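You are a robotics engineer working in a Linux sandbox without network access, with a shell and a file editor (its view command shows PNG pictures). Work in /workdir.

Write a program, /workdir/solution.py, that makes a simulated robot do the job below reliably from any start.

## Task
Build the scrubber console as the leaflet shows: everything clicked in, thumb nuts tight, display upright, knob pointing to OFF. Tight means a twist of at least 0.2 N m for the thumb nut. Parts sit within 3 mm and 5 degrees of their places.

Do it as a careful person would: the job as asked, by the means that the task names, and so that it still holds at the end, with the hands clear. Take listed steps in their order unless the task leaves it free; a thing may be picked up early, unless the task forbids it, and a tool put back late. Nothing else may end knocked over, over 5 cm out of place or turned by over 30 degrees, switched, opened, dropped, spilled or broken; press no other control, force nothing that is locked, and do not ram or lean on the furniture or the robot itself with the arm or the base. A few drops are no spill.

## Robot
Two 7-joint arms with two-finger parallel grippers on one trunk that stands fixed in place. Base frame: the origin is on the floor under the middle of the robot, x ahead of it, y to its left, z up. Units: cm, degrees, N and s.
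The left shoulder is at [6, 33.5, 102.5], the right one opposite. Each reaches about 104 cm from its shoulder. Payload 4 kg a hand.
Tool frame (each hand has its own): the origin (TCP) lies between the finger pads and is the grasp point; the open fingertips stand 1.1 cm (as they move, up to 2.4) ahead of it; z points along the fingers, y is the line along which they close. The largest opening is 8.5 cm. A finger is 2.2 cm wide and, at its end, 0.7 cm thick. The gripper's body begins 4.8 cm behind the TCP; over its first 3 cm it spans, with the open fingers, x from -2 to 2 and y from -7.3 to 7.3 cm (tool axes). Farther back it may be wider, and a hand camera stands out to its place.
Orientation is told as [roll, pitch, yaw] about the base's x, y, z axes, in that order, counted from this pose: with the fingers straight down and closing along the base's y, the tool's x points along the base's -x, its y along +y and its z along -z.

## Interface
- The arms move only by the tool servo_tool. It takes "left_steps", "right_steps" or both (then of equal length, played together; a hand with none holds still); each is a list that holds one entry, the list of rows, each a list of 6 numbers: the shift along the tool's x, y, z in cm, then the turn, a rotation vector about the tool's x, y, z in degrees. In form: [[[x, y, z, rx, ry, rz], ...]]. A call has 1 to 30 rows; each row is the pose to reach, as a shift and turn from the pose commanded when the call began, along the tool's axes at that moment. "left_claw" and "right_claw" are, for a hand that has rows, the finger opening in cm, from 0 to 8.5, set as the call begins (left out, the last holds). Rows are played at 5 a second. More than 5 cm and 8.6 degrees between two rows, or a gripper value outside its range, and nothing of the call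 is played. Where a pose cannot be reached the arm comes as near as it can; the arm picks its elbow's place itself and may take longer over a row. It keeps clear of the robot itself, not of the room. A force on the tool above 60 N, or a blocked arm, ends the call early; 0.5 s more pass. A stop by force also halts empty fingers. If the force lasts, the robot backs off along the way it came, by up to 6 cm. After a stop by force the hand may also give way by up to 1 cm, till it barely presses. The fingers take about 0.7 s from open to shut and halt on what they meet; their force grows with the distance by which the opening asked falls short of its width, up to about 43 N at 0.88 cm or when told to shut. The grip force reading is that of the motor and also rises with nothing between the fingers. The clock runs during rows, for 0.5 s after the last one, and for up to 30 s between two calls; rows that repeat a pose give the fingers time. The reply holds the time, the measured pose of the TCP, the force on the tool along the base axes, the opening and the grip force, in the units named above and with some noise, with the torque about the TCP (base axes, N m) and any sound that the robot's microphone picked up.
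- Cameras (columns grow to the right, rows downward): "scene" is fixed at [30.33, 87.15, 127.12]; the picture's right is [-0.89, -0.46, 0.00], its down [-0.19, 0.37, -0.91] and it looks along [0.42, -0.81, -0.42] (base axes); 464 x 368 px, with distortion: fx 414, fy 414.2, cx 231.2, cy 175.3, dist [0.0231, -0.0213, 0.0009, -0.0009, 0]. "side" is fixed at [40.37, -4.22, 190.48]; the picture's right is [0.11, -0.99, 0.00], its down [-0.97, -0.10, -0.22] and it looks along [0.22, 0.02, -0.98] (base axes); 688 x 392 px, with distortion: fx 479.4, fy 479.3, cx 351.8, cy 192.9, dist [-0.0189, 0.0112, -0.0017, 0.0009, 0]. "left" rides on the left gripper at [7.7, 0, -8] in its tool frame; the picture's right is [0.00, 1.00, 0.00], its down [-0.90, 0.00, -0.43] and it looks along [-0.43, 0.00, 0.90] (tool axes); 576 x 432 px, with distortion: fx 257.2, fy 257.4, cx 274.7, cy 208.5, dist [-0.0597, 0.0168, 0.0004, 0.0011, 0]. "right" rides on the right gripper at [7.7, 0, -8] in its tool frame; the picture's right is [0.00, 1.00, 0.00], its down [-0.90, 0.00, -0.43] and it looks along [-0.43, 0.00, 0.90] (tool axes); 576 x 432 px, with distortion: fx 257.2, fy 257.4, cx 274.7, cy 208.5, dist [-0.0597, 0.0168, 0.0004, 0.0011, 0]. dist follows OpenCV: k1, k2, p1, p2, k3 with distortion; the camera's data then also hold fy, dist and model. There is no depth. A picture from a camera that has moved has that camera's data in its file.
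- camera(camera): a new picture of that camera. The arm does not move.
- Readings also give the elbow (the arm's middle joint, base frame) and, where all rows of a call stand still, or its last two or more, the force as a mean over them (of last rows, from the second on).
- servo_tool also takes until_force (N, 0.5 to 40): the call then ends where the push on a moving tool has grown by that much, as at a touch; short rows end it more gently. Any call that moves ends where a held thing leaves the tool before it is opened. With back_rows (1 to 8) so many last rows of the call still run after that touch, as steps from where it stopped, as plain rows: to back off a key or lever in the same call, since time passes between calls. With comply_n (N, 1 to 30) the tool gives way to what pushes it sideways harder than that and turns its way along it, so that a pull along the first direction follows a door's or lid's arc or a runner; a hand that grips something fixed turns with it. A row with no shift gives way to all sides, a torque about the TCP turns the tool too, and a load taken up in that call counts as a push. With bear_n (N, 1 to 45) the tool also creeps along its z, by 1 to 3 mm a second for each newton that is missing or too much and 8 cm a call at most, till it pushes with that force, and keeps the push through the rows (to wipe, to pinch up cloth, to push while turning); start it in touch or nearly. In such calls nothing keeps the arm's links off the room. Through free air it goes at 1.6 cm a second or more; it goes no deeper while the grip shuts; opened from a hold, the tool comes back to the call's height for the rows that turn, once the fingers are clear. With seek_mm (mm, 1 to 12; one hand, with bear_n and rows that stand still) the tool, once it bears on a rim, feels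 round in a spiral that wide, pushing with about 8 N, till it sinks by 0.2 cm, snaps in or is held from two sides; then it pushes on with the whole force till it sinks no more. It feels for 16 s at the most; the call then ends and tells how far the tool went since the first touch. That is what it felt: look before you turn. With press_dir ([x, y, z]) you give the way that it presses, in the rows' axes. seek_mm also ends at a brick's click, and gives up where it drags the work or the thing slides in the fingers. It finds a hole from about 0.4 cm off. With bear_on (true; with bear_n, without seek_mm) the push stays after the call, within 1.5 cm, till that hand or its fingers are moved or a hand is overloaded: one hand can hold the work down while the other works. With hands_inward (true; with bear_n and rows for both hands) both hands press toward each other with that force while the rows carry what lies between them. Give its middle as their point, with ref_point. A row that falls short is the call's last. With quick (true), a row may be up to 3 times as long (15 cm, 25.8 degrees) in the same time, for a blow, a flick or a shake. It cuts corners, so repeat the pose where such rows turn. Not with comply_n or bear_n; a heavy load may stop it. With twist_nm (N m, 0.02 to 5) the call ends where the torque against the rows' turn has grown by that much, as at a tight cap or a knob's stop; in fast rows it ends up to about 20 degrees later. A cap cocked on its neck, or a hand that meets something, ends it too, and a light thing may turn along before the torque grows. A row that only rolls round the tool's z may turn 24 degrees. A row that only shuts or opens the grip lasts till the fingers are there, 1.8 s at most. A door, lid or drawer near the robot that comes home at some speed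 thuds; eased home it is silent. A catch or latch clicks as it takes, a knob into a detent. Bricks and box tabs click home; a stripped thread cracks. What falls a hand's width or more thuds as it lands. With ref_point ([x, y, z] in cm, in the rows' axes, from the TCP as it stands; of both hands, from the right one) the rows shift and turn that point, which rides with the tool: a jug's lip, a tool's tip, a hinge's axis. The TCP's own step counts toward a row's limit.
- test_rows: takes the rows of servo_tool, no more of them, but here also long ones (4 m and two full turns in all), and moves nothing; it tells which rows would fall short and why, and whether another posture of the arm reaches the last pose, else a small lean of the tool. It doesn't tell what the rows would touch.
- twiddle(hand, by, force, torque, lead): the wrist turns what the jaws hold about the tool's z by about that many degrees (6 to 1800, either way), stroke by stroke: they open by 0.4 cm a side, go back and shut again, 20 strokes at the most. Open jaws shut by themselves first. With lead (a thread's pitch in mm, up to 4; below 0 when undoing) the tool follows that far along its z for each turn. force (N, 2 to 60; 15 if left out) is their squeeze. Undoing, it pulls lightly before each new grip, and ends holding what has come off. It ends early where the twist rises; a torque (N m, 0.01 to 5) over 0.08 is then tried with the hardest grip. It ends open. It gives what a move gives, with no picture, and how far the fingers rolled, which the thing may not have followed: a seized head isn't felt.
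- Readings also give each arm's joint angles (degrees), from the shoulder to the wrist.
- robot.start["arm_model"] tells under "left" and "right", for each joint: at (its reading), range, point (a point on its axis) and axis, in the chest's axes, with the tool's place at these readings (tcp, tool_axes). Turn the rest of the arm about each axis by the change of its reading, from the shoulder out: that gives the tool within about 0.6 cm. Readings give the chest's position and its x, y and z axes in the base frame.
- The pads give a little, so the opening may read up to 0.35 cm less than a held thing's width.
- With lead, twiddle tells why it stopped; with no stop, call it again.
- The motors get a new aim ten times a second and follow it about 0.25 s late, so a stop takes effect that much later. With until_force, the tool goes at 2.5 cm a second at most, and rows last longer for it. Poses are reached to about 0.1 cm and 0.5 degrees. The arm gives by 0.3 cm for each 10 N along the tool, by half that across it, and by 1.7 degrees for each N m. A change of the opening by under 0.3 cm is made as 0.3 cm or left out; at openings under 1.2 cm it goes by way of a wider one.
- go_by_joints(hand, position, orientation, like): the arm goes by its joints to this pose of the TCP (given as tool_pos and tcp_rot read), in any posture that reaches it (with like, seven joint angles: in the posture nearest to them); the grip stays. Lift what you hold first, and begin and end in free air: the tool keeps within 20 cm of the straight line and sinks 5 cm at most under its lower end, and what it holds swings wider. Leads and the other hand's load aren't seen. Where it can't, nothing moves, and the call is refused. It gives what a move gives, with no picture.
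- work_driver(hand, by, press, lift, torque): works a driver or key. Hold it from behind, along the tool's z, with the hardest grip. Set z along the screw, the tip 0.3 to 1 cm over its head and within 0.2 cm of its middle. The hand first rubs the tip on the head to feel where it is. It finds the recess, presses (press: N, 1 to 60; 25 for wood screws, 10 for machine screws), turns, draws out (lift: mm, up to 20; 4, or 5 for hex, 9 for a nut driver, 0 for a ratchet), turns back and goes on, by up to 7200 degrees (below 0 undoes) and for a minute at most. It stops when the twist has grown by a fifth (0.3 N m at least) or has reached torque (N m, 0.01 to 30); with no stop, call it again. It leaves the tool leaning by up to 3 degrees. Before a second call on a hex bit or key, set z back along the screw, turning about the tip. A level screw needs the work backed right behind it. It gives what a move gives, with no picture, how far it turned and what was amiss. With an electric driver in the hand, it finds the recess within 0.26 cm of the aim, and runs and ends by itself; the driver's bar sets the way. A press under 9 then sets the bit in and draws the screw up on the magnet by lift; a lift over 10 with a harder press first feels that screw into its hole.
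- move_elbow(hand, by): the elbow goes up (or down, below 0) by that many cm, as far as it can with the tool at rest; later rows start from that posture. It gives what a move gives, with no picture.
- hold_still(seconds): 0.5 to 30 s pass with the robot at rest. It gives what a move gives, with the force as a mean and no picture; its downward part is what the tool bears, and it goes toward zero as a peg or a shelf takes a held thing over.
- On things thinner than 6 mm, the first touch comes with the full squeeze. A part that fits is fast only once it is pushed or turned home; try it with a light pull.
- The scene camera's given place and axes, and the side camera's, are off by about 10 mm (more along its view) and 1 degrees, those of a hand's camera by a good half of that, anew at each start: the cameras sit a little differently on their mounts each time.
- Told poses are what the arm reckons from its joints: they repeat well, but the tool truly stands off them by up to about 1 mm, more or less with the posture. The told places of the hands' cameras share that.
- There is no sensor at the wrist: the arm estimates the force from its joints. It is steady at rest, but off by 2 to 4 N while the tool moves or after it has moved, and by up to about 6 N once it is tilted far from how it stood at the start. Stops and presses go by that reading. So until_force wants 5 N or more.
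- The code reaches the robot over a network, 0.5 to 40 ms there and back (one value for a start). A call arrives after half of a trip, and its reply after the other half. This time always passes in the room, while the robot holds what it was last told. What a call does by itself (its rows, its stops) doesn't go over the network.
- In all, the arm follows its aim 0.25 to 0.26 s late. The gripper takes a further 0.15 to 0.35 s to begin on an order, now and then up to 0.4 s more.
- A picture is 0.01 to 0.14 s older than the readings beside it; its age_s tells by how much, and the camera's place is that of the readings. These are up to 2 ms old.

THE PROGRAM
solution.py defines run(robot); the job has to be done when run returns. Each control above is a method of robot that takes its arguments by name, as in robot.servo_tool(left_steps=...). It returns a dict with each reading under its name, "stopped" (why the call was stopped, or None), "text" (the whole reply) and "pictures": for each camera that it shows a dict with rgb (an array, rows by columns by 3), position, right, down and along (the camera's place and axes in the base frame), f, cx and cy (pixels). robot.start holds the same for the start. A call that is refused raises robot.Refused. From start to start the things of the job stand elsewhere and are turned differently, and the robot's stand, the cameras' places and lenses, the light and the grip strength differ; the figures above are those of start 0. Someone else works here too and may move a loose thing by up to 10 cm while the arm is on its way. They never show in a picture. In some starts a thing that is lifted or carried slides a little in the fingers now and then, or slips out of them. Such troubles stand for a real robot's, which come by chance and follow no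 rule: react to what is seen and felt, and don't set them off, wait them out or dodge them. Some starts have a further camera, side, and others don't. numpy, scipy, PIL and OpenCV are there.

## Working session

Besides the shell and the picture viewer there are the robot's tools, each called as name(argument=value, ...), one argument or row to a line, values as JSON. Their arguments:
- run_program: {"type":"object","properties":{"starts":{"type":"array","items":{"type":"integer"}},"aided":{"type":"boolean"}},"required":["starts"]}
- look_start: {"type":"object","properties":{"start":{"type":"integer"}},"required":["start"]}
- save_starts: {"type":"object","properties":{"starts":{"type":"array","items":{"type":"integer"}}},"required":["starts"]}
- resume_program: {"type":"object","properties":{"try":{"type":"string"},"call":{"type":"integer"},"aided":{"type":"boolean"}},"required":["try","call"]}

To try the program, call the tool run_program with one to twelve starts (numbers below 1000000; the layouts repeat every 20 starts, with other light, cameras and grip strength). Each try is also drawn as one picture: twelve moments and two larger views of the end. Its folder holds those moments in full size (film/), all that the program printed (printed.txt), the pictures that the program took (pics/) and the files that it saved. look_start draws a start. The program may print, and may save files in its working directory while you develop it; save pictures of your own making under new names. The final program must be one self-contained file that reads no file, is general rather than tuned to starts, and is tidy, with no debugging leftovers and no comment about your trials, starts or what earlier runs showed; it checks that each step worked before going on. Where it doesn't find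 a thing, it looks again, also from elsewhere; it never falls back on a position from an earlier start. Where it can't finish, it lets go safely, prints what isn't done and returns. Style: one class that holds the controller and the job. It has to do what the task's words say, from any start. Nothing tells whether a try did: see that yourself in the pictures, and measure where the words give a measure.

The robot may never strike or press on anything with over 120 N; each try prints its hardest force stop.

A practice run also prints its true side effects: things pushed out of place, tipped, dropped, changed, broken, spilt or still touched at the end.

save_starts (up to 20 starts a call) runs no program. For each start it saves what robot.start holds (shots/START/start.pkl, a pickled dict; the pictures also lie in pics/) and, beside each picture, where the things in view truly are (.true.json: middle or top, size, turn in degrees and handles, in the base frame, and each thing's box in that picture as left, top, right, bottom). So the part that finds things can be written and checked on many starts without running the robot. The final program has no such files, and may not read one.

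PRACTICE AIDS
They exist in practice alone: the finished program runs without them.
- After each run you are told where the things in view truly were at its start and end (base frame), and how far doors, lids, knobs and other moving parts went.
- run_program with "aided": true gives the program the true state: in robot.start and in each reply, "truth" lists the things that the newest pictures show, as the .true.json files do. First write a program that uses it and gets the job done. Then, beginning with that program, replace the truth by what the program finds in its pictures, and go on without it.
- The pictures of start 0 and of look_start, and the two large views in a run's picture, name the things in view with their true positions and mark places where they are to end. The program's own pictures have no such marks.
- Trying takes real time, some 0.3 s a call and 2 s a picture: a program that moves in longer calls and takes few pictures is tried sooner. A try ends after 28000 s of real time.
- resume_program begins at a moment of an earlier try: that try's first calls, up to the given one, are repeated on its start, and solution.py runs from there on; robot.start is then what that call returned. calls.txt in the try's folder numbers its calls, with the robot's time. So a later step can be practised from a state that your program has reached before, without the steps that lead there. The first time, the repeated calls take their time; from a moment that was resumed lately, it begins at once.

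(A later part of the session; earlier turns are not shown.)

```bash
cd /workdir; sed -n 1,380p src/c_job.py
```

```text
# ---------------------------------------------------------------- the job

def grip(width, low, ahead=0.4, headings=range(-90, 91, 10)):
    """A part is gripped where it has this width, from one of the headings.

    The pads' lowest corner is then low over the part's foot and ahead behind its middle.
    """
    return Record(width=width, low=low, ahead=ahead, headings=headings)


def task(kind, carrier, at, z, entry, hold, rests=None):
    """One part to fit. Its seat is at (at, z) on the carrier, and its guide begins entry above that.

    It clicks into the seat, or else the hand leaves it when it rests no higher than this above the seat.
    """
    return Record(kind=kind, shape=SOLIDS[kind], carrier=carrier, seat=pose((*at, z)), entry=entry, grip=hold,
                  rests=rests, origin=None, frame=None, done=False)


def leaflet():
    tasks = [task('board', 'housing', (0, 0), BOSS_Z, 1.2, grip(3.42, 1.0, 0.7, [0]), rests=0.35)]
    tasks += [task('relay', 'board', at, 0.5, 0.8, grip(2.8, 1.05, 0.6, (-90, 0, 90))) for at in SOCKETS]
    tasks += [task(colour + ' fuse', 'board', at, 0.5, 0.8, grip(2.2, 1.05, 0.6, [0])) for colour, at in HOLDERS.items()]
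    tasks += [task('fascia', 'housing', (0, 0), RIM_Z, 1.6, grip(4.2, 0.72, 0.25), rests=0.4)]
    tasks += [task('nut', 'fascia', at, PLATE, 1.0, grip(2.7, 0.4), rests=0.78) for at in STUDS]
    tasks += [task(colour + ' lens', 'fascia', at, -0.6, 1.2, grip(2.1, 1.35)) for colour, at in LENS_HOLES.items()]
    tasks += [task('display', 'fascia', WINDOW, -0.4, 1.0, grip(3.4, 1.15, 0.0, (-90, 90)), rests=0.78)]
    tasks += [task(colour + ' button', 'fascia', at, -0.6, 1.2, grip(2.9, 1.35)) for colour, at in BUTTON_HOLES.items()]
    tasks += [task('knob', 'fascia', SHAFT, 0.78, 1.22, grip(3.0, 0.4))]
    tasks += [task('stop button', 'fascia', COLLAR, -0.2, 1.9, grip(3.8, 2.5))]
    return tasks


SIDES = {'left': 1, 'right': -1}
OPEN, SPARE = 8.5, 1.0
NUT_TRAVEL, NUT_PITCH = 0.6, 0.1
LOOK_TILT, TRAVEL_Z, CARRY_STEP = 25.5, 87.5, 2.2
TILTS = range(-30, 61, 10)
SURVEY = ((56, 12, 104), (56, 36, 104), (76, 38, 104))
REACH = ARM_LENGTH - 1.0
UP = np.array([0, 0, 1.0])


class Setback(Exception):
    """A step that went wrong."""


class ConsoleBuilder:
    """The controller and the job.

    A loose part is 'standing' on the bench, 'unsure' once something may have upset it, and 'fallen'
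    when a close look has shown that it does not stand free.
    """

    def __init__(self, robot):
        self.robot, self.reading = robot, robot.start
        chest, axes = (np.array(robot.start[key]) for key in ('chest position', 'chest axes'))
        self.shoulder = {hand: chest + robot.start['arm_model'][hand]['point'][1] @ axes for hand in SIDES}
        self.mount = {hand: np.eye(4) for hand in SIDES}
        self.aim = {hand: self.tool(hand) for hand in SIDES}
        self.housing = {}
        self.tasks = leaflet()
        self.loose = []
        self.busy = None
        self.held = None
        self.lost_at = None
        self.upset = False
        self.clicked = False

    # ------------------------------------------------------------ moving

    def tool(self, hand):
        frame = pose(self.reading[hand + '_tool_pos'])
        frame[:3, :3] = Rotation.from_euler('xyz', self.reading[hand + '_tcp_rot'], degrees=True).as_matrix()
        return frame @ np.diag([-1.0, 1, -1, 1])

    def width(self, hand):
        return self.reading[hand + '_width']

    def play(self, hand, path, opening=None, **options):
        """Takes the tool through the poses of a path; tells whether it got to the end without a stop."""
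        if opening is not None:
            options[hand + '_claw'] = float(opening)
        while path:
            steps = [inverse(self.aim[hand]) @ frame for frame in path[:30]]
            turns = [np.linalg.norm(turn_of(step)) for step in steps]
            count = next((i for i, turn in enumerate(turns) if turn > 160), len(steps))
            rows = [np.r_[step[:3, 3], turn_of(step)].tolist() for step in steps[:count]]
            self.reading = self.robot.servo_tool(**{hand + '_steps': [rows]}, **options)
            self.clicked |= any(word in self.reading['text'] for word in ('snap', 'click'))
            stopped = self.reading['stopped']
            self.aim[hand] = self.tool(hand) if stopped else path[count - 1]
            if self.held and ('left the tool' in (stopped or '') or self.width(hand) < self.held.width - 0.7):
                self.lost_at = (self.tool(hand) @ self.held.hold)[:3, 3]
                self.release(hand)
                raise Setback('it has slipped out of the fingers')
            if stopped:
                return False
            path = path[count:]
        return True

    def move(self, hand, *goals, step=4.5, turn=7.5, rest=1, **options):
        """Moves along straight lines through the goals, and then rests for some rows."""
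        path = [self.aim[hand]]
        for goal in goals:
            path += between(path[-1], goal, step, turn)
        return self.play(hand, path[1:] + path[-1:] * rest, **options)

    def set_fingers(self, hand, opening):
        self.play(hand, [self.aim[hand]], opening)

    def slack(self, hand, tool):
        """How much further the arm could stretch than this pose asks."""
        return REACH - np.linalg.norm(carry(tool, (0, 0, -WRIST_BACK)) - self.shoulder[hand])

    def within_reach(self, hand, tool):
        """The pose, drawn back towards the shoulder if it is too far out."""
        back = (self.shoulder[hand] - tool[:3, 3]) * (1, 1, 0)
        return shifted(tool, back / np.linalg.norm(back) * max(0, -1.1 * self.slack(hand, tool)))

    def at_height(self, hand, tool, z):
        return self.within_reach(hand, shifted(tool, UP * (z - tool[2, 3])))

    def glide(self, hand, *goals, **options):
        """Moves through free air, and mends the reckoning of the commanded pose; friction hides small errors."""
        arrived = self.move(hand, *goals, rest=2, **options)
        error = inverse(self.aim[hand]) @ self.tool(hand)
        share = 0.3 if np.linalg.norm(error[:3, 3]) < 0.15 else 1.0
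        self.aim[hand] = self.aim[hand] @ pose(share * error[:3, 3], share * turn_of(error))
        if not arrived:
            raise Setback(f'the {hand} hand was stopped on its way: {self.reading["stopped"]}')

    def travel(self, hand, goal, **options):
        """Takes an empty hand up, across and down to a pose, once the other is out of the way."""
        if self.busy not in (None, hand):
            self.park(self.busy)
        self.busy = hand
        ways = [self.at_height(hand, end, TRAVEL_Z) if end[2, 3] < TRAVEL_Z else end for end in (self.aim[hand], goal)]
        self.glide(hand, *ways, goal, **options)

    def bring(self, hand, goal):
        """Carries the held part to a pose of the tool, a little above all that lies on the way."""
        here, things = self.aim[hand], self.obstacles(hand)
        points = np.r_[gripper_points(self.held.width), carry(self.held.hold, SOLIDS[self.held.part.kind].hull)]
        path = [here] + between(here, goal, CARRY_STEP, 7.5)
        heights = [tool[2, 3] + rise(carry(tool, points), things, 2.5, BENCH_Z + 2.0) + 1.2 for tool in path]
        heights[0], heights[-1] = max(heights[0], here[2, 3] + 1.5), max(heights[-1], goal[2, 3])
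        heights = np.minimum(np.maximum.accumulate(heights), np.maximum.accumulate(heights[::-1])[::-1])
        lift_off = between(here, shifted(here, UP * 1.2), 0.5, 7.5)
        self.glide(hand, *lift_off, *[self.at_height(hand, *way) for way in zip(path, heights)], goal, step=CARRY_STEP)

    def park(self, hand):
        self.busy = None
        self.travel(hand, shifted(attitude(0, LOOK_TILT), (50, 45 * SIDES[hand], 100)))
        self.busy = None

    def turn_hands_out(self):
        """Turns both hands so that their cameras face away from the robot."""
        for hand, side in SIDES.items():
            way = side * np.sign(self.reading[hand + '_joint angles'][6])
            self.move(hand, *[shifted(attitude(180 + turn * way, 0), (50, 40 * side, 102)) for turn in (60, 180)])

    # ------------------------------------------------------------ looking

    def look(self, hand):
        view = make_view(self.robot.camera(camera=hand)['pictures'][hand], self.mount[hand])
        view.hidden = gripper_mask(view, self.width(hand), 3 if hand in self.housing else 16)
        return view

    def look_from(self, hand, x, y, z, heading=0, tilt=LOOK_TILT):
        """A view with the camera at a place; y and the heading are mirrored for the right hand."""
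        side = SIDES[hand]
        tool = shifted(attitude(heading * side, tilt) @ pose(-CAMERA_ON_TOOL[:3, 3]), (x, y * side, z))
        tool = self.within_reach(hand, tool)
        if hand in self.housing:
            tool = shifted(tool, UP * max(0, rise(carry(tool, gripper_points(OPEN)), self.obstacles(hand), 2) + 2))
        self.travel(hand, tool, opening=OPEN)
        return self.look(hand)

    def look_at(self, hand, point, place):
        """A view of a point from a place."""
        tilt = LOOK_TILT + np.degrees(np.arctan2(point[0] - place[0], place[2] - point[2]))
        return self.look_from(hand, place[0], place[1] * SIDES[hand], place[2], 0, np.clip(tilt, 0, 45))

    def inspect(self, hand):
        """A view of the console from above."""
        return self.look_from(hand, 75, 0, 99, -15)

    def find_bearings(self, hand):
        """Finds the housing and, from it, how this hand's camera truly sits."""
        views, sightings = [], []
        for place in ((73, 0, 100, 10), (76, 3, 96, -70), (66, 3, 104, -20, 45), (78, 6, 99, -25, 12),
                      (72, 8, 108, 0), (74, -4, 104, -40, 35), (68, 0, 110, 20, 30)):
            view = self.look_from(hand, *place)
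            sighting = find_housing(view)
            if sighting is not None:
                views.append(view)
                sightings.append(sighting)
            if len(views) >= 4:
                mount, housing, share = calibrate(views, sightings)
                if share > 0.8:
                    self.mount[hand], self.housing[hand] = mount, housing
                    return
        raise Setback('the housing is not found')

    def follow_housing(self, hand):
        """Measures the housing anew, since it has a little play in its jig."""
        kind = 'fascia' if 'fascia' in [t.kind for t in self.tasks if t.done] else 'housing'
        before = self.carrier_frame(hand, kind)
        frame, share = refine(self.inspect(hand), SOLIDS[kind], before, (0.2, 0.2, 0.02, 0.02, 0.02, 0.5))
        if share > 0.6:
            self.housing = {side: frame @ inverse(before) @ self.housing[side] for side in SIDES}

    def carrier_frame(self, hand, kind):
        if kind == 'housing':
            return self.housing[hand]
        return self.housing[hand] @ next(t.frame for t in self.tasks if t.kind == kind)

    def console(self, hand):
        """The jig, the housing and what is fitted so far, as (solid, pose) pairs from the bottom up."""
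        housing = self.housing[hand]
        fitted = [(t.shape, housing @ t.frame) for t in self.tasks if t.frame is not None]
        inside = [t.kind for t in self.tasks].index('fascia')
        return [(JIG, housing), *fitted[:inside], (WALLS, housing), *fitted[inside:]]

    def obstacles(self, hand, but=None):
        return self.console(hand) + [(SOLIDS[part.kind], part.frame) for part in self.loose if part is not but]

    def off_console(self, point):
        """How far a point lies outside the housing; below 0 inside it."""
        return beside(carry(inverse(self.housing['left']), [point]), SOLIDS['housing'].blocks[0].outline)[0]

    # ------------------------------------------------------------ finding a part

    def notice(self, hand, view):
        """Notes the parts on the bench in a view in place of what was known of them, and returns them."""
        view = Record(**{**vars(view), 'hidden': view.hidden.copy()})
        for thing in self.console(hand):
            hide(view, *thing)
        found = spot(view, [t.kind for t in self.tasks if t.frame is None])
        for new in found:
            near = 0.8 + 0.15 * SOLIDS[new.kind].radius
            unmoved = any(apart(old.frame[:, 3], new.frame[:, 3]) < near for old in self.known(new.kind, 'standing'))
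            new.state = 'standing' if unmoved or not self.upset else 'unsure'
        self.loose = found + [part for part in self.loose
                              if not any(overlap(part, new) for new in found) and not vacant(view, part)]
        return found

    def known(self, kind, state):
        return [part for part in self.loose if part.kind == kind and part.state == state]

    def forget(self, part):
        self.loose = [other for other in self.loose if other is not part]

    def doubt(self, part):
        """Keeps no more of a part than its place, till it is looked at again."""
        shape = SOLIDS[part.kind]
        if lean_of(part.frame) > 30:
            part.frame = pose(middle_of(shape, part.frame) - UP * shape.size[2] / 2)
        part.state, self.upset = 'unsure', True

    def astray(self, kind):
        """Whether a part of this kind is neither fitted nor known to stand on the bench."""
        return len(self.known(kind, 'standing')) < sum(t.kind == kind and t.frame is None for t in self.tasks)

    def strangeness(self, hand, view, kind):
        """Each pixel's misfit to all that is accounted for while a part of this kind is sought."""
        parts = [part for part in self.loose if part.state == 'standing' or (part.kind != kind and self.astray(part.kind))]
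        return unexplained(view, self.console(hand) + [(SOLIDS[part.kind], part.frame) for part in parts])

    def suspects(self, hand, view, kind):
        """The points on the bench or the console where a view may show a part of this kind, however it lies."""
        shape, behind = SOLIDS[kind], self.strangeness(hand, view, kind)
        if kind in PLATES:
            return patches(view, shape, [shape.colour], behind, BENCH_Z + 3)[:2]
        deck = max(frame[2, 3] + PLATE for thing, frame in self.console(hand) if thing.radius > 9)
        colours = {b.colour for b in shape.blocks}
        points = [point for level in (BENCH_Z, deck) for point in patches(view, shape, colours, behind, level + 1.2)[:8]
                  if (self.off_console(point) < 0) == (level == deck) and point[0] < FAR_X]
        return strays(view, shape, behind, points)[:2]

    def study(self, kind, point):
        """Takes a close look at what lies at a point; returns it if it is a part of this kind."""
        hand, shape = 'left' if point[1] > 0 else 'right', SOLIDS[kind]
        if kind in PLATES:
            view = self.look_at(hand, point, (point[0] - 4, point[1], 104))
            frame = find_plate(view, shape, self.strangeness(hand, view, kind))
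        else:
            away = (point - self.housing[hand][:3, 3]) * (1, 1, 0)
            distance = self.off_console(point)
            middle = point + away * (-0.5 if distance < 0 else max(0, 6 - distance) / np.linalg.norm(away))
            views = [self.look_at(hand, point, middle + offset) for offset in ((6, 0, 17), (-4, 7, 17), (-4, -7, 17))]
            frame, fit = examine(views, [self.strangeness(hand, view, kind) for view in views], shape, point)
            frame = frame if fit > 0.4 else None
        if frame is None:
            return None
        part = Record(kind=kind, frame=frame, state='fallen', score=1)
        self.loose = [part] + [other for other in self.loose if other.state == 'standing'
                               or apart(other.frame[:, 3], middle_of(shape, frame)) > shape.radius + 1]
        if kind not in PLATES:
            part.frame = shifted(frame, UP * np.clip(rise(carry(frame, shape.hull), self.console(hand), 0), -0.6, 0.6))
            if (lean_of(frame) < 10 and part.frame[2, 3] < BENCH_Z + 0.3 and abs(self.askew(shape, frame)) < 65
                    and self.off_console(frame[:3, 3]) > 3 + shape.radius):
                part.state = 'standing'
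        return part

    def lookouts(self):
        """Ever more views, first of the place where a part was lost."""
        if self.lost_at is not None:
            x, y, _ = self.lost_at
            hand = 'left' if y > 0 else 'right'
            yield hand, self.look_from(hand, x - 5, abs(y), 100)
            yield hand, self.inspect(hand)
        for places in (SURVEY, ((66, 0, 108), (54, 54, 104), (74, 54, 104), (82, 20, 102))):
            for hand, place in product(sorted(SIDES, key=lambda side: side != self.busy), places):
                yield hand, self.look_from(hand, *place)

    def locate(self, kind):
        """A loose part of this kind; if one has gone astray, then that one."""
        lookouts, tried = self.lookouts(), []
        points = [self.lost_at] if kind in PLATES and self.lost_at is not None else []
        while self.astray(kind) and not self.known(kind, 'fallen'):
            points += [middle_of(SOLIDS[kind], part.frame) for part in self.known(kind, 'unsure')]
            point = next((p for p in points if all(apart(p, other) > 2.5 for other in tried)), None)
            if point is not None:
                tried.append(point)
                self.study(kind, point)
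                continue
            hand, view = next(lookouts, (None, None))
            if view is None:
                break
            self.notice(hand, view)
            points = self.suspects(hand, view, kind)
        parts = self.known(kind, 'fallen') or self.known(kind, 'standing')
        if not parts:
            raise Setback('it is not found')
        return max(parts, key=lambda part: part.score)

    # ------------------------------------------------------------ planning

    def askew(self, shape, frame):
        """How far an upright part is turned from the way it will sit, as far as that shows."""
        return wrap(yaw_of(frame) - yaw_of(self.housing['left']), shape.symmetry) if shape.symmetry else 0

    def square_up(self, part):
        """Turns a standing part's frame, as far as the part looks the same, towards the way it will sit."""
        yaw = yaw_of(self.housing['left']) + self.askew(SOLIDS[part.kind], part.frame)
        part.frame = pose(part.frame[:3, 3], (0, 0, yaw))

    def cost(self, hand, tool, points, things):
        """How poor a pose of the tool is to work in; it is infinite out of reach."""
        slack = min(self.slack(hand, shifted(tool, UP * z)) for z in (0, 4))
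        if slack < 0:
            return np.inf
        outward = tool[:2, 3] - self.shoulder[hand][:2]
        aside = wrap(yaw_of(tool) - np.degrees(np.arctan2(outward[1], outward[0])))
        room = gaps(carry(tool, points), things)
        crowding = np.sum(20 * np.maximum(0.15 - room, 0) + 3 * np.maximum(0.9 - room, 0))
        return crowding + 0.5 * max(0, 1.5 - slack) + (aside / 80) ** 2

    def plan_fitting(self, hand, task, hold):
        """The best way for a part that is held like this to come to its seat: its cost and its pose on the seat."""
        seat = self.carrier_frame(hand, task.carrier) @ task.seat
        if task.kind == 'display':
            ways = [(0.1 * lean, pose((0, 0, 0.7), (lean, 0, 0)) @ pose((0, 0, -0.5))) for lean in range(11)]
        elif task.shape.symmetry:
            ways = [(0, np.eye(4))]
        else:
            ways = [(0, pose(turn=(0, 0, heading - yaw_of(seat @ inverse(hold))))) for heading in range(-80, 81, 10)]
        points, things = gripper_points(task.grip.width + SPARE), self.console(hand)
        return min(((extra + self.cost(hand, seat @ way @ inverse(hold), points, things), way) for extra, way in ways),
                   key=lambda option: option[0])

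    def cheapest(self, options):
        cost, *choice = min(options, key=lambda option: option[0], default=[np.inf])
        if cost == np.inf:
            raise Setback('it is out of reach')
        return choice
```

```bash
cd /workdir; sed -n 381,730p src/c_job.py
```

```text
    def plan_grasp(self, task, part):
        """The hand for a part, and its pose in the part's frame."""
        points, options = gripper_points(task.grip.width + SPARE), []
        for hand, tilt in product(SIDES, range(12, 41, 4)):
            things, fitting = self.obstacles(hand, but=part), None
            for heading in task.grip.headings:
                grasp = grip_pose(task.grip, heading, tilt)
                if fitting is None or task.shape.symmetry:
                    fitting = self.plan_fitting(hand, task, inverse(grasp))[0]
                if fitting < np.inf:
                    cost = fitting + self.cost(hand, part.frame @ grasp, points, things)
                    options.append((cost + ((tilt - 18) / 16) ** 2 + 0.2 * (hand != self.busy), hand, grasp))
        return self.cheapest(options)

    def plan_rescue(self, part):
        """The hand for a small fallen part, its pose, the width to grip, and the tilt at which to set the part down.

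        Where there is room, that tilt turns the part by up to a quarter towards upright.
        """
        shape, options = SOLIDS[part.kind], []
        spins = range(0, 360, 15 if shape.blocks[0].outline.r else 90)
        for hand, axis in product(SIDES, [pose(turn=(0, 0, spin))[:3, 0] for spin in spins] + [UP, -UP]):
            across, width = part.frame[:3, :3] @ axis, np.ptp(shape.corners @ axis)
            heading = np.degrees(np.arctan2(across[0], -across[1]))
            if abs(across[2]) > 0.35 or width > OPEN - 2 or abs(heading) > 110:
                continue
            middle = carry(part.frame, (0, 0, shape.size[2] / 2 if axis[2] else shape.waist))
            forward, _, down = part.frame[:3, 2] @ attitude(heading, 0)[:3, :3]
            lean = np.degrees(np.arctan2(forward, -down))
            points, things = gripper_points(width + 1.4 * SPARE), self.obstacles(hand, but=part)
            for tilt, offset in product(TILTS, (-0.5, 0, 0.5)):
                tool = shifted(attitude(heading, tilt), middle) @ pose((offset, 0, 0.7 - fingertip(width)))
                if self.slack(hand, tool) < 0:
                    continue
                tool = shifted(tool, UP * max(0, rise(carry(tool, points), things, 0.15) + 0.3))
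                x, _, z = carry(inverse(tool), middle)
                bite = min(fingertip(width) - z, 1.1 - abs(x))
                turn = np.clip(lean, -90, 90) if abs(lean) < 170 else 90 * np.sign(15 - tilt)
                rights = not axis[2] and TILTS[0] - 5 <= tilt + turn <= TILTS[-1] + 5
                cost = self.cost(hand, tool, points, things) + 10 * abs(across[2]) + 8 * max(0, 0.4 - bite) ** 2
                cost += 5 * (not rights) + abs(offset) + ((tilt - 15) / 45) ** 2 + 0.5 * (hand != self.busy)
                if bite > -0.8:
                    options.append((cost, hand, tool, width, tilt + turn * rights))
        return self.cheapest(options)

    def plan_set_down(self, hand, tilt):
        """A pose on a free piece of the bench for the held part, with the tool at this tilt."""
        shape, things, here = SOLIDS[self.held.part.kind], self.obstacles(hand), self.aim[hand][:3, 3]
        places = [np.array([x, y * SIDES[hand], BENCH_Z]) for x, y in product(range(58, 72, 3), range(0, 58, 3))]
        place = max(places, key=lambda place: gaps(place[None], things, 12).min() - 0.04 * apart(place, here))
        points, options = gripper_points(self.held.width + SPARE), []
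        for heading in range(-90, 91, 10):
            tool = attitude(heading, tilt)
            tool = shifted(tool, place - middle_of(shape, tool @ self.held.hold))
            tool = shifted(tool, UP * rise(carry(tool, np.r_[points, carry(self.held.hold, shape.hull)]), [], 0))
            frame = tool @ self.held.hold
            askew = self.askew(shape, frame) if lean_of(frame) < 30 else 0
            options.append((self.cost(hand, tool, points, things) + (askew / 40) ** 2, frame))
        return self.cheapest(options)[0]

    # ------------------------------------------------------------ taking a part

    def seize(self, hand, part, goal, width, spare=SPARE):
        """Lowers the fingers round a part, grips it and notes how it sits in them."""
        shape = SOLIDS[part.kind]
        top = carry(part.frame, shape.corners[np.linalg.norm(shape.corners[:, :2], axis=1) < 6])[:, 2].max()
        up = part.frame[:3, 2] if lean_of(part.frame) < 30 else UP
        above = shifted(goal, up * (rise(carry(goal, gripper_points(width)), [], 0, top) + 1.0))
        self.move(hand, above, opening=width + spare, rest=3)
        if not self.move(hand, goal, step=0.4, until_force=8):
            if self.tool(hand)[2, 3] > goal[2, 3] + 0.4:
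                raise Setback('the fingers met something')
            self.move(hand, shifted(goal, UP * (self.tool(hand)[2, 3] - goal[2, 3] + 0.2)))
        self.set_fingers(hand, 0)
        if abs(self.width(hand) - width + 0.05) > 0.3:
            self.set_fingers(hand, width + spare)
            raise Setback('the fingers did not get hold of it')
        self.forget(part)
        self.lost_at = None
        self.held = Record(part=part, width=width, hold=inverse(self.tool(hand)) @ part.frame, origin=part.frame)

    def release(self, hand):
        width, self.held = self.held.width, None
        self.set_fingers(hand, width + SPARE)
        self.move(hand, shifted(self.aim[hand], UP * 4), step=1)

    def put_down(self, hand, frame):
        """Sets the held part down on the bench in this pose."""
        part, goal = self.held.part, frame @ inverse(self.held.hold)
        self.bring(hand, shifted(goal, UP * 1.0))
        self.move(hand, shifted(goal, -UP), step=0.2, until_force=7, rest=0)
        self.ease_off(hand, goal)
        self.release(hand)
        part.frame = frame
        self.doubt(part)
        self.loose.append(part)

    def rescue(self, part):
        """Moves a small fallen part to a free piece of the bench, and turns it towards upright if it can."""
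        hand, goal, width, tilt = self.plan_rescue(part)
        self.travel(hand, self.within_reach(hand, shifted(goal, UP * 5.5)), opening=width + 1.4 * SPARE)
        self.seize(hand, part, goal, width, 1.4 * SPARE)
        self.put_down(hand, self.plan_set_down(hand, tilt))

    def measure_part(self, hand, task, before):
        """A standing part as the hand sees it from close by, or None if it is not there."""
        view = self.look(hand)
        seen = [part for part in self.notice(hand, view) if part.kind == task.kind and part.state == 'standing']
        self.forget(before)
        part = min(seen, key=lambda part: apart(part.frame[:, 3], before.frame[:, 3]), default=None)
        if part is None:
            return None
        self.square_up(part)
        spread = (0.3, 0.3, 0.01, 0.01, 0.01, 8 if task.shape.symmetry else 0.01)
        part.frame = refine(view, task.shape, part.frame, spread, (5, 3, 2, 1.5) if task.shape.radius > 4 else (3, 2, 1.5))[0]
        change = inverse(before.frame) @ part.frame
        return part if np.linalg.norm(change[:2, 3]) < 1.0 and abs(yaw_of(change)) < 15 else None

    def take(self, task):
        """Finds a part of the task's kind, sets it on its foot if it has fallen, and grips it."""
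        for _ in range(10):
            part = self.locate(task.kind)
            if part.state == 'fallen' and task.kind not in PLATES:
                self.rescue(part)
                continue
            if part.state == 'standing':
                self.square_up(part)
            hand, grasp = self.plan_grasp(task, part)
            self.travel(hand, self.within_reach(hand, shifted(part.frame @ grasp, UP * 5.5)), opening=OPEN)
            if part.state == 'standing':
                part = self.measure_part(hand, task, part)
            if part and self.slack(hand, part.frame @ grasp) > -0.5:
                if part.state == 'standing' or task.origin is None:
                    task.origin = part.frame
                self.seize(hand, part, part.frame @ grasp, task.grip.width)
                self.held.origin = task.origin
                self.sight_part(hand, task, self.look(hand), False)
                return hand
        raise Setback('it is not where it was seen')

    def let_go(self):
        """After a setback, frees the hand: what it still holds goes back to where it was taken from."""
        hand, self.upset = self.busy, True
        for part in self.loose:
            if part.state == 'fallen' or apart(part.frame[:, 3], self.aim[hand][:, 3]) < 3:
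                self.doubt(part)
        if self.held:
            try:
                self.put_down(hand, self.held.origin)
            except Setback as trouble:
                print(f'Not put back: {trouble}.')
        if self.held:
            self.release(hand)
        elif self.aim[hand][2, 3] < TRAVEL_Z:
            self.move(hand, self.at_height(hand, self.aim[hand], TRAVEL_Z), step=1.5)

    # ------------------------------------------------------------ fitting a part

    def sight_part(self, hand, task, view, carried):
        """Mends the held part's pose in the fingers from a view; a part that was carried may have slid down."""
        tool, turn = self.tool(hand), 1 if task.shape.symmetry else 0.01
        before = tool @ self.held.hold
        reaches = (5, 3, 2, 1.5) if task.shape.radius > 4 else (3, 2, 1.5)
        frame, share = refine(view, task.shape, before, (0.2, 0.2, 0.03, 0.5, 0.5, turn), reaches)
        if carried:
            slid, better = refine(view, task.shape, shifted(before, -0.3 * UP), (0.02, 0.02, 0.3, 0.3, 0.3, turn), reaches)
            if slid[2, 3] < before[2, 3] - 0.2 and better >= share - 0.02:
                frame = slid
        self.held.hold = inverse(tool) @ frame
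        hide(view, task.shape, frame)

    def sight_seat(self, hand, task, view):
        """The pose of a task's seat as a view shows it."""
        for t in self.tasks:
            if t.frame is not None and t.carrier == task.carrier:
                hide(view, t.shape, self.housing[hand] @ t.frame)
        expected = self.carrier_frame(hand, task.carrier)
        frame, share = refine(view, SOLIDS[task.carrier], expected, (0.1, 0.1, 0.03, 0.03, 0.03, 0.3))
        return (frame if share > 0.4 else expected) @ task.seat

    def line_up(self, hand, task):
        """Brings the held part just over its seat. Returns the seat and the tool's pose for it."""
        way = self.plan_fitting(hand, task, self.held.hold)[1]
        goal = self.carrier_frame(hand, task.carrier) @ task.seat @ way @ inverse(self.held.hold)
        self.bring(hand, shifted(goal, UP * (task.entry + 1.5)))
        for _ in range(2):
            view = self.look(hand)
            self.sight_part(hand, task, view, True)
            seat = self.sight_seat(hand, task, view)
            goal = seat @ way @ inverse(self.held.hold)
            self.move(hand, shifted(goal, UP * (task.entry + 0.4)), step=0.5, rest=2)
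        return seat, goal

    def press(self, hand, goal, most):
        """Lowers the tool to the goal and presses on, step by step, till a click is heard; tells whether it was.

        The stretched arm bends under the load, so it is driven a little inwards and turned against that.
        Well short of the goal it presses only lightly.
        """
        back = (self.shoulder[hand] - goal[:3, 3]) * (1, 1, 0)
        back /= np.linalg.norm(back)
        self.clicked = False
        self.move(hand, shifted(goal, -0.4 * UP), step=0.15, until_force=6, rest=0)
        for _ in range(12):
            limit = most if self.tool(hand)[2, 3] - goal[2, 3] < 0.8 else min(most, 12)
            more = min(7, limit + 1 - self.reading[hand + '_ft_force'][2])
            if self.clicked or more < 2:
                break
            turn = turn_of(goal @ inverse(self.tool(hand))) + 0.09 * more * np.cross(back, UP)
            aim = pose(turn=turn) @ self.aim[hand]
            aim[:3, 3] = self.aim[hand][:3, 3] + 0.08 * more * (0.24 * back - UP)
            if not self.move(hand, aim, step=0.2):
                break
        self.ease_off(hand, goal)
        return self.clicked

    def ease_off(self, hand, goal):
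        """Takes the load off without moving the tool."""
        self.move(hand, shifted(goal, UP * (self.tool(hand)[2, 3] - goal[2, 3])), step=0.6)

    def place(self, task):
        """Takes a part, puts it into its seat and lets go of it."""
        hand = self.take(task)
        for _ in range(2):
            seat, goal = self.line_up(hand, task)
            clicked = self.press(hand, goal, 8 if task.rests else 32)
            height = (self.tool(hand) @ self.held.hold - seat)[2, 3]
            if task.kind == 'nut' and height < 0.2:
                part = self.held.part
                self.put_down(hand, self.held.origin)
                part.frame = part.frame @ pose(UP * task.shape.size[2], (180, 0, 0))
                self.rescue(part)
                raise Setback('it is upside down')
            if clicked or (task.rests and height < task.rests):
                task.frame = inverse(self.housing[hand]) @ self.carrier_frame(hand, task.carrier) @ task.seat
                return self.release(hand)
        raise Setback('it does not go into its seat')

    def unseat(self, task, trouble):
        """Gives up the belief that a part is in its seat."""
        self.lost_at, task.frame = (self.housing[self.busy] @ task.frame)[:3, 3], None
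        raise Setback(trouble)

    def check_seat(self, hand, task):
        """Makes sure that a part which only lies in its place does lie there."""
        seat = self.housing[hand] @ task.frame
        frame, share = refine(self.inspect(hand), task.shape, seat, (0.3, 0.3, 0.15, 2, 2, 2), (5, 3, 2, 1.5))
        error = inverse(seat) @ frame
        if share < 0.5 or np.linalg.norm(error[:3, 3]) > 0.5 or np.linalg.norm(turn_of(error)) > 2.5:
            self.unseat(task, 'it does not lie in its place')

    def press_home(self, hand, task):
        """Presses on the middle of a part with the shut fingertips."""
        goal = self.housing[hand] @ task.frame @ grip_pose(grip(0, task.shape.size[2], 0), -20 * SIDES[hand], 24)
        self.travel(hand, shifted(goal, UP * 1.5), opening=0)
        clicked = self.press(hand, goal, 32)
        self.move(hand, shifted(goal, UP * 3), step=0.6)
        if not clicked:
            self.unseat(task, 'it does not click in')

    def tighten(self, task):
        """Screws a nut down its stud, stroke by stroke, till the twist rises; then on till the fingers slip."""
        hand = max(SIDES, key=lambda side: SIDES[side] * (self.housing[side] @ task.frame)[1, 3])
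        seat, wide = self.housing[hand] @ task.frame, task.grip.width + SPARE
        turned = stops = 0

        def grasp(heading):
            return shifted(seat @ grip_pose(task.grip, heading, 20), UP * max(0, NUT_TRAVEL - NUT_PITCH * turned / 360))

        def heading():
            return yaw_of(inverse(seat) @ self.aim[hand]) - 90

        def sweep(end):
            return [grasp(h) for h in np.linspace(heading(), end, int(abs(end - heading()) / 8) + 2)]

        def stroke(**options):
            self.play(hand, [self.aim[hand]] * 2 + sweep(first), wide)
            self.set_fingers(hand, 0)
            if abs(self.width(hand) - task.grip.width) > 0.4:
                self.set_fingers(hand, wide)
                self.unseat(task, 'it is not on its stud')
            return self.play(hand, sweep(last), **options)
        headings = [h for h in range(-90, 91, 5) if self.slack(hand, grasp(h)) > 0.3]
        first, last, middle = max(headings), min(headings), np.mean(headings)
        self.travel(hand, self.within_reach(hand, shifted(grasp(middle), UP * 3)), opening=wide)
        seat = self.sight_seat(hand, task, self.look(hand))
        self.move(hand, grasp(middle), step=0.4)
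        while stops < 2 and turned < 8 * 360:
            free = stroke(twist_nm=0.22)
            turned += first - heading()
            stops = 0 if free or turned < 4.5 * 360 else stops + 1
        for _ in range(2):
            stroke()
        self.set_fingers(hand, wide)
        self.move(hand, shifted(grasp(last), UP * 3), step=1)
        if stops < 2:
            raise Setback('it does not come tight')

    def secure(self, task):
        """Does what is left to do for a part once it is in its place."""
        if task.kind in PLATES:
            self.check_seat(self.busy, task)
        elif task.kind == 'nut':
            self.tighten(task)
        elif task.kind == 'display' and not self.clicked:
            self.press_home(self.busy, task)

    def fit(self, task):
        """Fits one part, with fresh tries after a setback."""
        for attempt in range(6):
            try:
                if (task.kind == 'fascia' or attempt) and (self.lost_at is None or task.kind not in PLATES):
                    self.follow_housing(self.busy)
                if task.frame is None:
                    self.place(task)
                self.secure(task)
                task.done = True
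                return
            except (Setback, self.robot.Refused) as trouble:
                print(f'The {task.kind}: {trouble}.')
                self.let_go()

    def prepare(self):
        self.turn_hands_out()
        for hand in SIDES:
            self.find_bearings(hand)
            for place in SURVEY:
                self.notice(hand, self.look_from(hand, *place))

    def build(self):
        """Does the job, in the leaflet's order and as far as it can, and takes the hands clear."""
        try:
            self.prepare()
            for task in self.tasks:
                self.fit(task)
                if not task.done:
                    break
        except (Setback, self.robot.Refused) as trouble:
            print(f'Stopped: {trouble}.')
        finally:
            if self.held:
                self.release(self.busy)
            self.park(self.busy)
        missing = [task.kind for task in self.tasks if not task.done]
        print(f'Not done: {", ".join(missing)}.' if missing else 'The console is built.')
```

```bash
cd /workdir; cat src/z_dev.py; cat t_snap.py; cat lg.sh sm.sh sec.sh
```

```text
import pickle, os, time, json, re
np.set_printoptions(suppress=True, precision=2, linewidth=200)
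import builtins
_log = None
def print(*a):
    global _log
    _log = _log or open('log.txt', 'w'); builtins.print(*a, file=_log, flush=True)
def _f(T): return f'{T[:3,3].round(2)} yaw {yaw_of(T):.1f} lean {lean_of(T):.1f}'
NAMES = {'board': 'relay board', 'fascia': 'console fascia', 'relay': 'plug-in relay', 'fuse': 'cartridge fuse', 'nut': 'thumb nut', 'lens': 'signal lens', 'display': 'hour display', 'button': 'push button', 'knob': 'water knob', 'stop button': 'stop button'}
class Spy:
    def __init__(self, robot, n=0): self.r, self.n, self.start, self.Refused, self.truth, self.last = robot, n, robot.start, robot.Refused, None, None
    def __getattr__(self, name):
        def call(**kw):
            out = getattr(self.r, name)(**kw); self.n += 1; self.last = name
            if name == 'camera':
                tr = out.get('truth'); self.truth = tr.get('things', tr) if isinstance(tr, dict) else tr
            h = next((h for h in SIDES if h + '_steps' in kw), kw.get('hand'))
            if h and name != 'test_rows':
                extra = [l for l in out['text'].split('\n') if l and not re.match(r'(clock|left_|right_|chest|(left|right) joints allow)', l)]
                extra = [re.sub(r'; the commanded pose.*|\((left|right) hand\)', '', l).replace('the force on the tool changed by as much as was asked', 'force') for l in extra if not l.startswith('stops so far')]
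                rows = kw.get(h + '_steps', [[[]]])[0]
                o = {k.replace(h + '_', ''): (np.round(v, 2).tolist()) for k, v in kw.items() if not k.endswith('steps') and k not in ('hand', 'press_dir')}
                print(f" #{self.n} {out['clock']} {h[0]} {len(rows)}r {o} -> {out[h+'_tool_pos']} F{out[h+'_ft_force']} M{out[h+'_moment']} w{out[h+'_width']} {extra or ''}")
            return out
        return call
STATE = ('aim', 'mount', 'housing', 'loose', 'busy', 'upset', 'lost_at')
class Dev(ConsoleBuilder):
    watch = None; drop = None; task = None
    def save(self, **more):
        if self.robot.last == 'camera': self.set_fingers(self.busy, 8.5)
        pickle.dump(dict({k: getattr(self, k) for k in STATE}, tasks=[(t.done, t.frame) for t in self.tasks], shoulder=self.shoulder, **more), open(f'state_{self.robot.n}.pkl', 'wb'))
        print('STATE', self.robot.n)
    def load(self, f):
        d = pickle.load(open(f, 'rb'))
        for k in STATE + ('shoulder',):
            if k in d: setattr(self, k, d[k])
        for t, (a, b) in zip(self.tasks, d['tasks']): t.done, t.frame = a, b
        for p in self.loose: vars(p).setdefault('state', 'standing'); vars(p).setdefault('score', 1)
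        return d
    def true(self, kind, near=None):
        name = NAMES.get(kind) or NAMES[kind.split()[-1]]
        l = [x for x in self.robot.truth or [] if x['name'] == name]
        if near is not None: l = sorted(l, key=lambda x: np.linalg.norm(np.array(x['centre']) - near))[:1]
        return [(x['centre'], x['yaw'], x['tilt']) for x in l]
    def plan_grasp(self, task, part):
        t0 = time.time(); hand, g = super().plan_grasp(task, part)
        print('plan', task.kind, part.state, _f(part.frame), hand, f'head {yaw_of(part.frame @ g):.0f} tilt {180 - lean_of(g):.0f} room {gaps(carry(part.frame @ g, gripper_points(task.grip.width + SPARE)), self.obstacles(hand, part)).min():.2f} {time.time() - t0:.1f}s')
        return hand, g
    def plan_rescue(self, part):
        t0 = time.time(); hand, tool, width, tilt = super().plan_rescue(part)
        print('rescue', part.kind, hand, tool[:3, 3], f'head {yaw_of(tool):.0f} tilt {np.degrees(np.arcsin(tool[2, 0])):.0f}->{tilt:.0f} w {width:.2f} {time.time() - t0:.1f}s')
        return hand, tool, width, tilt
    def plan_set_down(self, hand, tilt):
        f = super().plan_set_down(hand, tilt); print('setdown', _f(f), f'head {yaw_of(f @ inverse(self.held.hold)):.0f}'); return f
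    def measure_part(self, hand, task, before):
        part = super().measure_part(hand, task, before)
        print('close', task.kind, part and _f(part.frame), 'true', self.true(task.kind, before.frame[:3, 3]))
        return part
    def suspects(self, hand, view, kind):
        t0 = time.time(); r = super().suspects(hand, view, kind)
        print('suspects', kind, r, 'true', self.true(kind), f'{time.time() - t0:.1f}s'); self.snap(hand, what='search', kind=kind); return r
    def study(self, kind, point):
        self.studying = (kind, point); part = super().study(kind, point); self.studying = None
        print('study', kind, point, '->', part and (part.state, middle_of(SOLIDS[kind], part.frame), f'yaw {yaw_of(part.frame):.0f} lean {lean_of(part.frame):.0f}'), 'fit', FIT[-1:], 'true', self.true(kind, point)); return part
    def look_at(self, hand, point, place):
        v = super().look_at(hand, point, place); self.snap(hand, what='study', kind=self.studying[0], point=point); return v
    def look(self, hand):
        self.view = super().look(hand); return self.view
    def snap(self, hand, **more):
        v = self.view
        pickle.dump(dict(hand=hand, told=v.told, frame=v.frame, lens=v.lens, dist=v.dist, rgb=np.clip(v.rgb, 0, 255).round().astype(np.uint8), width=self.width(hand), truth=self.robot.truth,
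                         housing=self.housing[hand], frames=[t.frame for t in self.tasks], loose=self.loose, **more), open(f'snap_{self.robot.n:03d}.pkl', 'wb'))
    def sight_part(self, hand, task, view, carried):
        hold = self.held.hold; self.snap(hand, what='sight', kind=task.kind, tool=self.tool(hand), hold=hold, carried=carried)
        v = Record(**{**vars(view), 'hidden': view.hidden.copy()})
        super().sight_part(hand, task, view, carried); T = self.tool(hand); P = T @ self.held.hold
        share = refine(v, task.shape, P, [0.001] * 6, (1.5,))[1]
        mid = carry(P, (0, 0, task.shape.size[2] / 2)); moved = (P - T @ hold)[:3, 3]
        print('sight', task.kind, 'mid', mid, f'yaw {yaw_of(P):.1f} lean {lean_of(P):.1f}', 'moved', moved, f'share {share:.2f}', 'true', self.true(task.kind, mid), 'SLID' if moved[2] < -0.15 else '')
    def sight_seat(self, hand, task, view):
        self.watch = seat = super().sight_seat(hand, task, view)
        print('   seat off', (seat - self.carrier_frame(hand, task.carrier) @ task.seat)[:3, 3])
        return seat
    def play(self, hand, path, *a, **k):
        r = super().play(hand, path, *a, **k)
        if self.watch is not None and self.held:
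            rel = inverse(self.watch) @ self.tool(hand) @ self.held.hold
            if rel[2, 3] < 2.5 and np.linalg.norm(rel[:2, 3]) < 2: print('      rel', rel[:3, 3], turn_of(rel))
        return r
    def glide(self, hand, *goals, **options):
        if self.held and self.drop is not None and len(goals) > 6:
            share, self.drop = self.drop, None
            path = [self.aim[hand]]
            for g in goals: path += between(path[-1], g, CARRY_STEP, 7.5)
            n = 5 + int(share * (len(path) - 8))
            self.play(hand, path[1:n]); held, self.held = self.held, None
            self.play(hand, path[n:n + 3], held.width + 1.0)
            self.lost_at = (self.tool(hand) @ held.hold)[:3, 3]
            print('DROPPED', held.part.kind, 'from', held.part.frame[:3, 3], 'at', (path[n] @ held.hold)[:3, 3])
            self.held = held; self.release(hand)
            raise Setback('dropped on purpose')
        super().glide(hand, *goals, **options)
        error = inverse(goals[-1]) @ self.tool(hand)
        if np.linalg.norm(error[:3, 3]) > 0.4 or np.linalg.norm(turn_of(error)) > 2: print('SHORT', error[:3, 3], turn_of(error))
    def cheapest(self, options):
        try: return super().cheapest(options)
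        except Setback as e: raise Abort(e)
    def locate(self, kind):
        try: return super().locate(kind)
        except Setback as e:
            if 'not found' in str(e): raise Abort(e)
            raise
    def tighten(self, task):
        if CFG.get('tighten', 1): super().tighten(task)
    def fit(self, task):
        print('=====', task.kind); self.watch = None; i = next(i for i, t in enumerate(self.tasks) if t is task)
        self.drop = RNG.uniform(*CFG.get('where', (0, 1))) if i in CFG.get('drops', []) else None
        try: super().fit(task)
        except Abort as e:
            print('ABORT', e); self.let_go(); task.frame = task.frame if task.frame is not None else pose((30, 0, -30))
        self.save()
        if not task.done: print('FAILED', task.kind)
class Abort(Exception): pass
FIT = []
_examine = examine
def examine(*a):
    r = _examine(*a); FIT.append(round(float(r[1]), 2)); return r
CFG = json.load(open('/workdir/cfg.json'))
RNG = np.random.default_rng([CFG.get('seed', 0)] + [int(x) for x in re.findall(r'start(\d+)', os.getcwd())])
def run(robot):
    cfg = CFG
    if 'arm_model' not in robot.start: robot.start['arm_model'] = pickle.load(open('/workdir/shots/0/start.pkl', 'rb'))['arm_model']
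    b = Dev(Spy(robot))
    if robot.start['clock'] > 0:
        b.robot.n = int(re.search(r'state_(\d+)', cfg['state']).group(1)); b.load('/workdir/runs/' + cfg['state'])
    else:
        b.prepare(); b.save()
        for p in b.loose: print(p.kind, _f(p.frame))
    if cfg['upto'] < 0: return exec(open('/workdir/exp.py').read(), dict(globals(), b=b, robot=b.robot))
    for i, t in enumerate(b.tasks[:cfg['upto']]):
        if not t.done and i not in cfg.get('skip', []):
            b.fit(t)
            if not t.done and t.carrier == 'housing': break
    b.park(b.busy)
import glob,pickle,sys,re,time,numpy as np
exec(open('/workdir/src/a_models.py').read()+open('/workdir/src/b_vision.py').read()+open('/workdir/src/c_job.py').read())
np.set_printoptions(suppress=True,precision=2,linewidth=200)
NAMES = {'board': 'relay board', 'fascia': 'console fascia', 'relay': 'plug-in relay', 'fuse': 'cartridge fuse', 'nut': 'thumb nut', 'lens': 'signal lens', 'display': 'hour display', 'button': 'push button', 'knob': 'water knob', 'stop button': 'stop button'}
def load(f):
    d=pickle.load(open(f,'rb')); rgb=d['rgb'].astype(np.float32)
    v=Record(rgb=rgb,told=d['told'],frame=d['frame'],lens=d['lens'],dist=d['dist'],shape=rgb.shape[:2],misfits={})
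    v.hidden=gripper_mask(v,d['width'],3); d['v']=v
    b=ConsoleBuilder.__new__(ConsoleBuilder); b.tasks=leaflet(); b.housing={h:d['housing'] for h in SIDES}; b.loose=d.get('loose',[])
    for t,fr in zip(b.tasks,d['frames']): t.frame=fr
    d['b']=b; d['file']=f
    return d
def true(d,kind,near):
    name=NAMES.get(kind) or NAMES[kind.split()[-1]]
    l=[x for x in d['truth'] or [] if x['name']==name]
    return min(l,key=lambda x:np.linalg.norm(np.array(x['centre'])-near),default=None)
def crop(d,point,half=70,sc=2,img=None):
    u,w=project(d['v'],point)[0].astype(int); im=d['v'].rgb if img is None else np.dstack([img*255]*3)
    c=cut(np.ascontiguousarray(im,np.float32),(u-half,w-half),(2*half,2*half))
    return cv2.resize(np.clip(c,0,255).astype(np.uint8)[:,:,::-1],None,fx=sc,fy=sc,interpolation=cv2.INTER_CUBIC)
#!/bin/sh
# compact log: lg.sh run [from-pattern]
sed -n "/${2:-=====}/,\$p" /workdir/runs/$1/log.txt | python -c "
import sys,re
for l in sys.stdin:
    l=l.rstrip()
    if l.startswith('      rel'): sys.stdout.write(' | '+re.sub(r' +',' ',l.strip())); continue
    l=re.sub(r'M\[[^]]*\] ','',l) if '$M'=='' else l
    l=re.sub(r\"[{}',]\",'',l); l=re.sub(r' +',' ',l)
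    sys.stdout.write('\n'+l[:${W:-200}])
print()"
#!/bin/sh
# summary log without the calls: sm.sh run [from-pattern]
sed -n "/${2:-=====}/,\$p" /workdir/runs/$1/log.txt | grep -v '^ #\|^      rel\|^   seat off\|^STATE' | sed -e 's/array(//g; s/np.float64//g; s/[(),]//g; s/  */ /g' | cut -c1-${W:-190}
#!/bin/sh
./sm.sh $1 | awk -v k="$2" -v n="${3:-1}" '/^=====/{on=0; if ($0=="===== " k) {c++; if (c==n) on=1}} on' | sed -e 's/ true \[\[.*\] .*\[\(.*\)\] \(-*[0-9.]* [0-9]*\)\] [0-9.]*s$/ .../' | head -${4:-20}
```

```bash
cd /workdir; cat exp.py; grep -v '^ #' runs/027_start1/log.txt | cut -c1-220 | head -50; grep -rl "test_rows" runs/*/calls.txt | head
```

```text
out = []
def rec(hand, tag):
    r = b.reading; out.append((hand, tag, b.tool(hand), np.array(r[hand + '_joint angles']), np.array(r[hand + '_elbow']), 'out of reach' in r['text']))
    if 'out of reach' in r['text']: b.aim[hand] = b.tool(hand)
    pickle.dump(out, open('joints.pkl', 'wb'))
for hand, side in (('right', -1), ('left', 1)):
    for x, y in (((60, 50), (60, 8)) if side < 0 else ((60, 50), (66, 28), (60, 8))):
        at = lambda h, t: b.within_reach(hand, shifted(attitude(h * side, t), (x, y * side, 88)))
        b.travel(hand, at(0, 20), opening=4); rec(hand, 'neutral')
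        for h in (-90, -50, 50, 90, 0):
            for t in (20, -30, 20, 60, 20):
                b.move(hand, at(h, t), turn=8.4, rest=0); rec(hand, (x, y, h, t))
            b.move(hand, at(0, 20), turn=8.4, rest=0); rec(hand, 'neutral')
```

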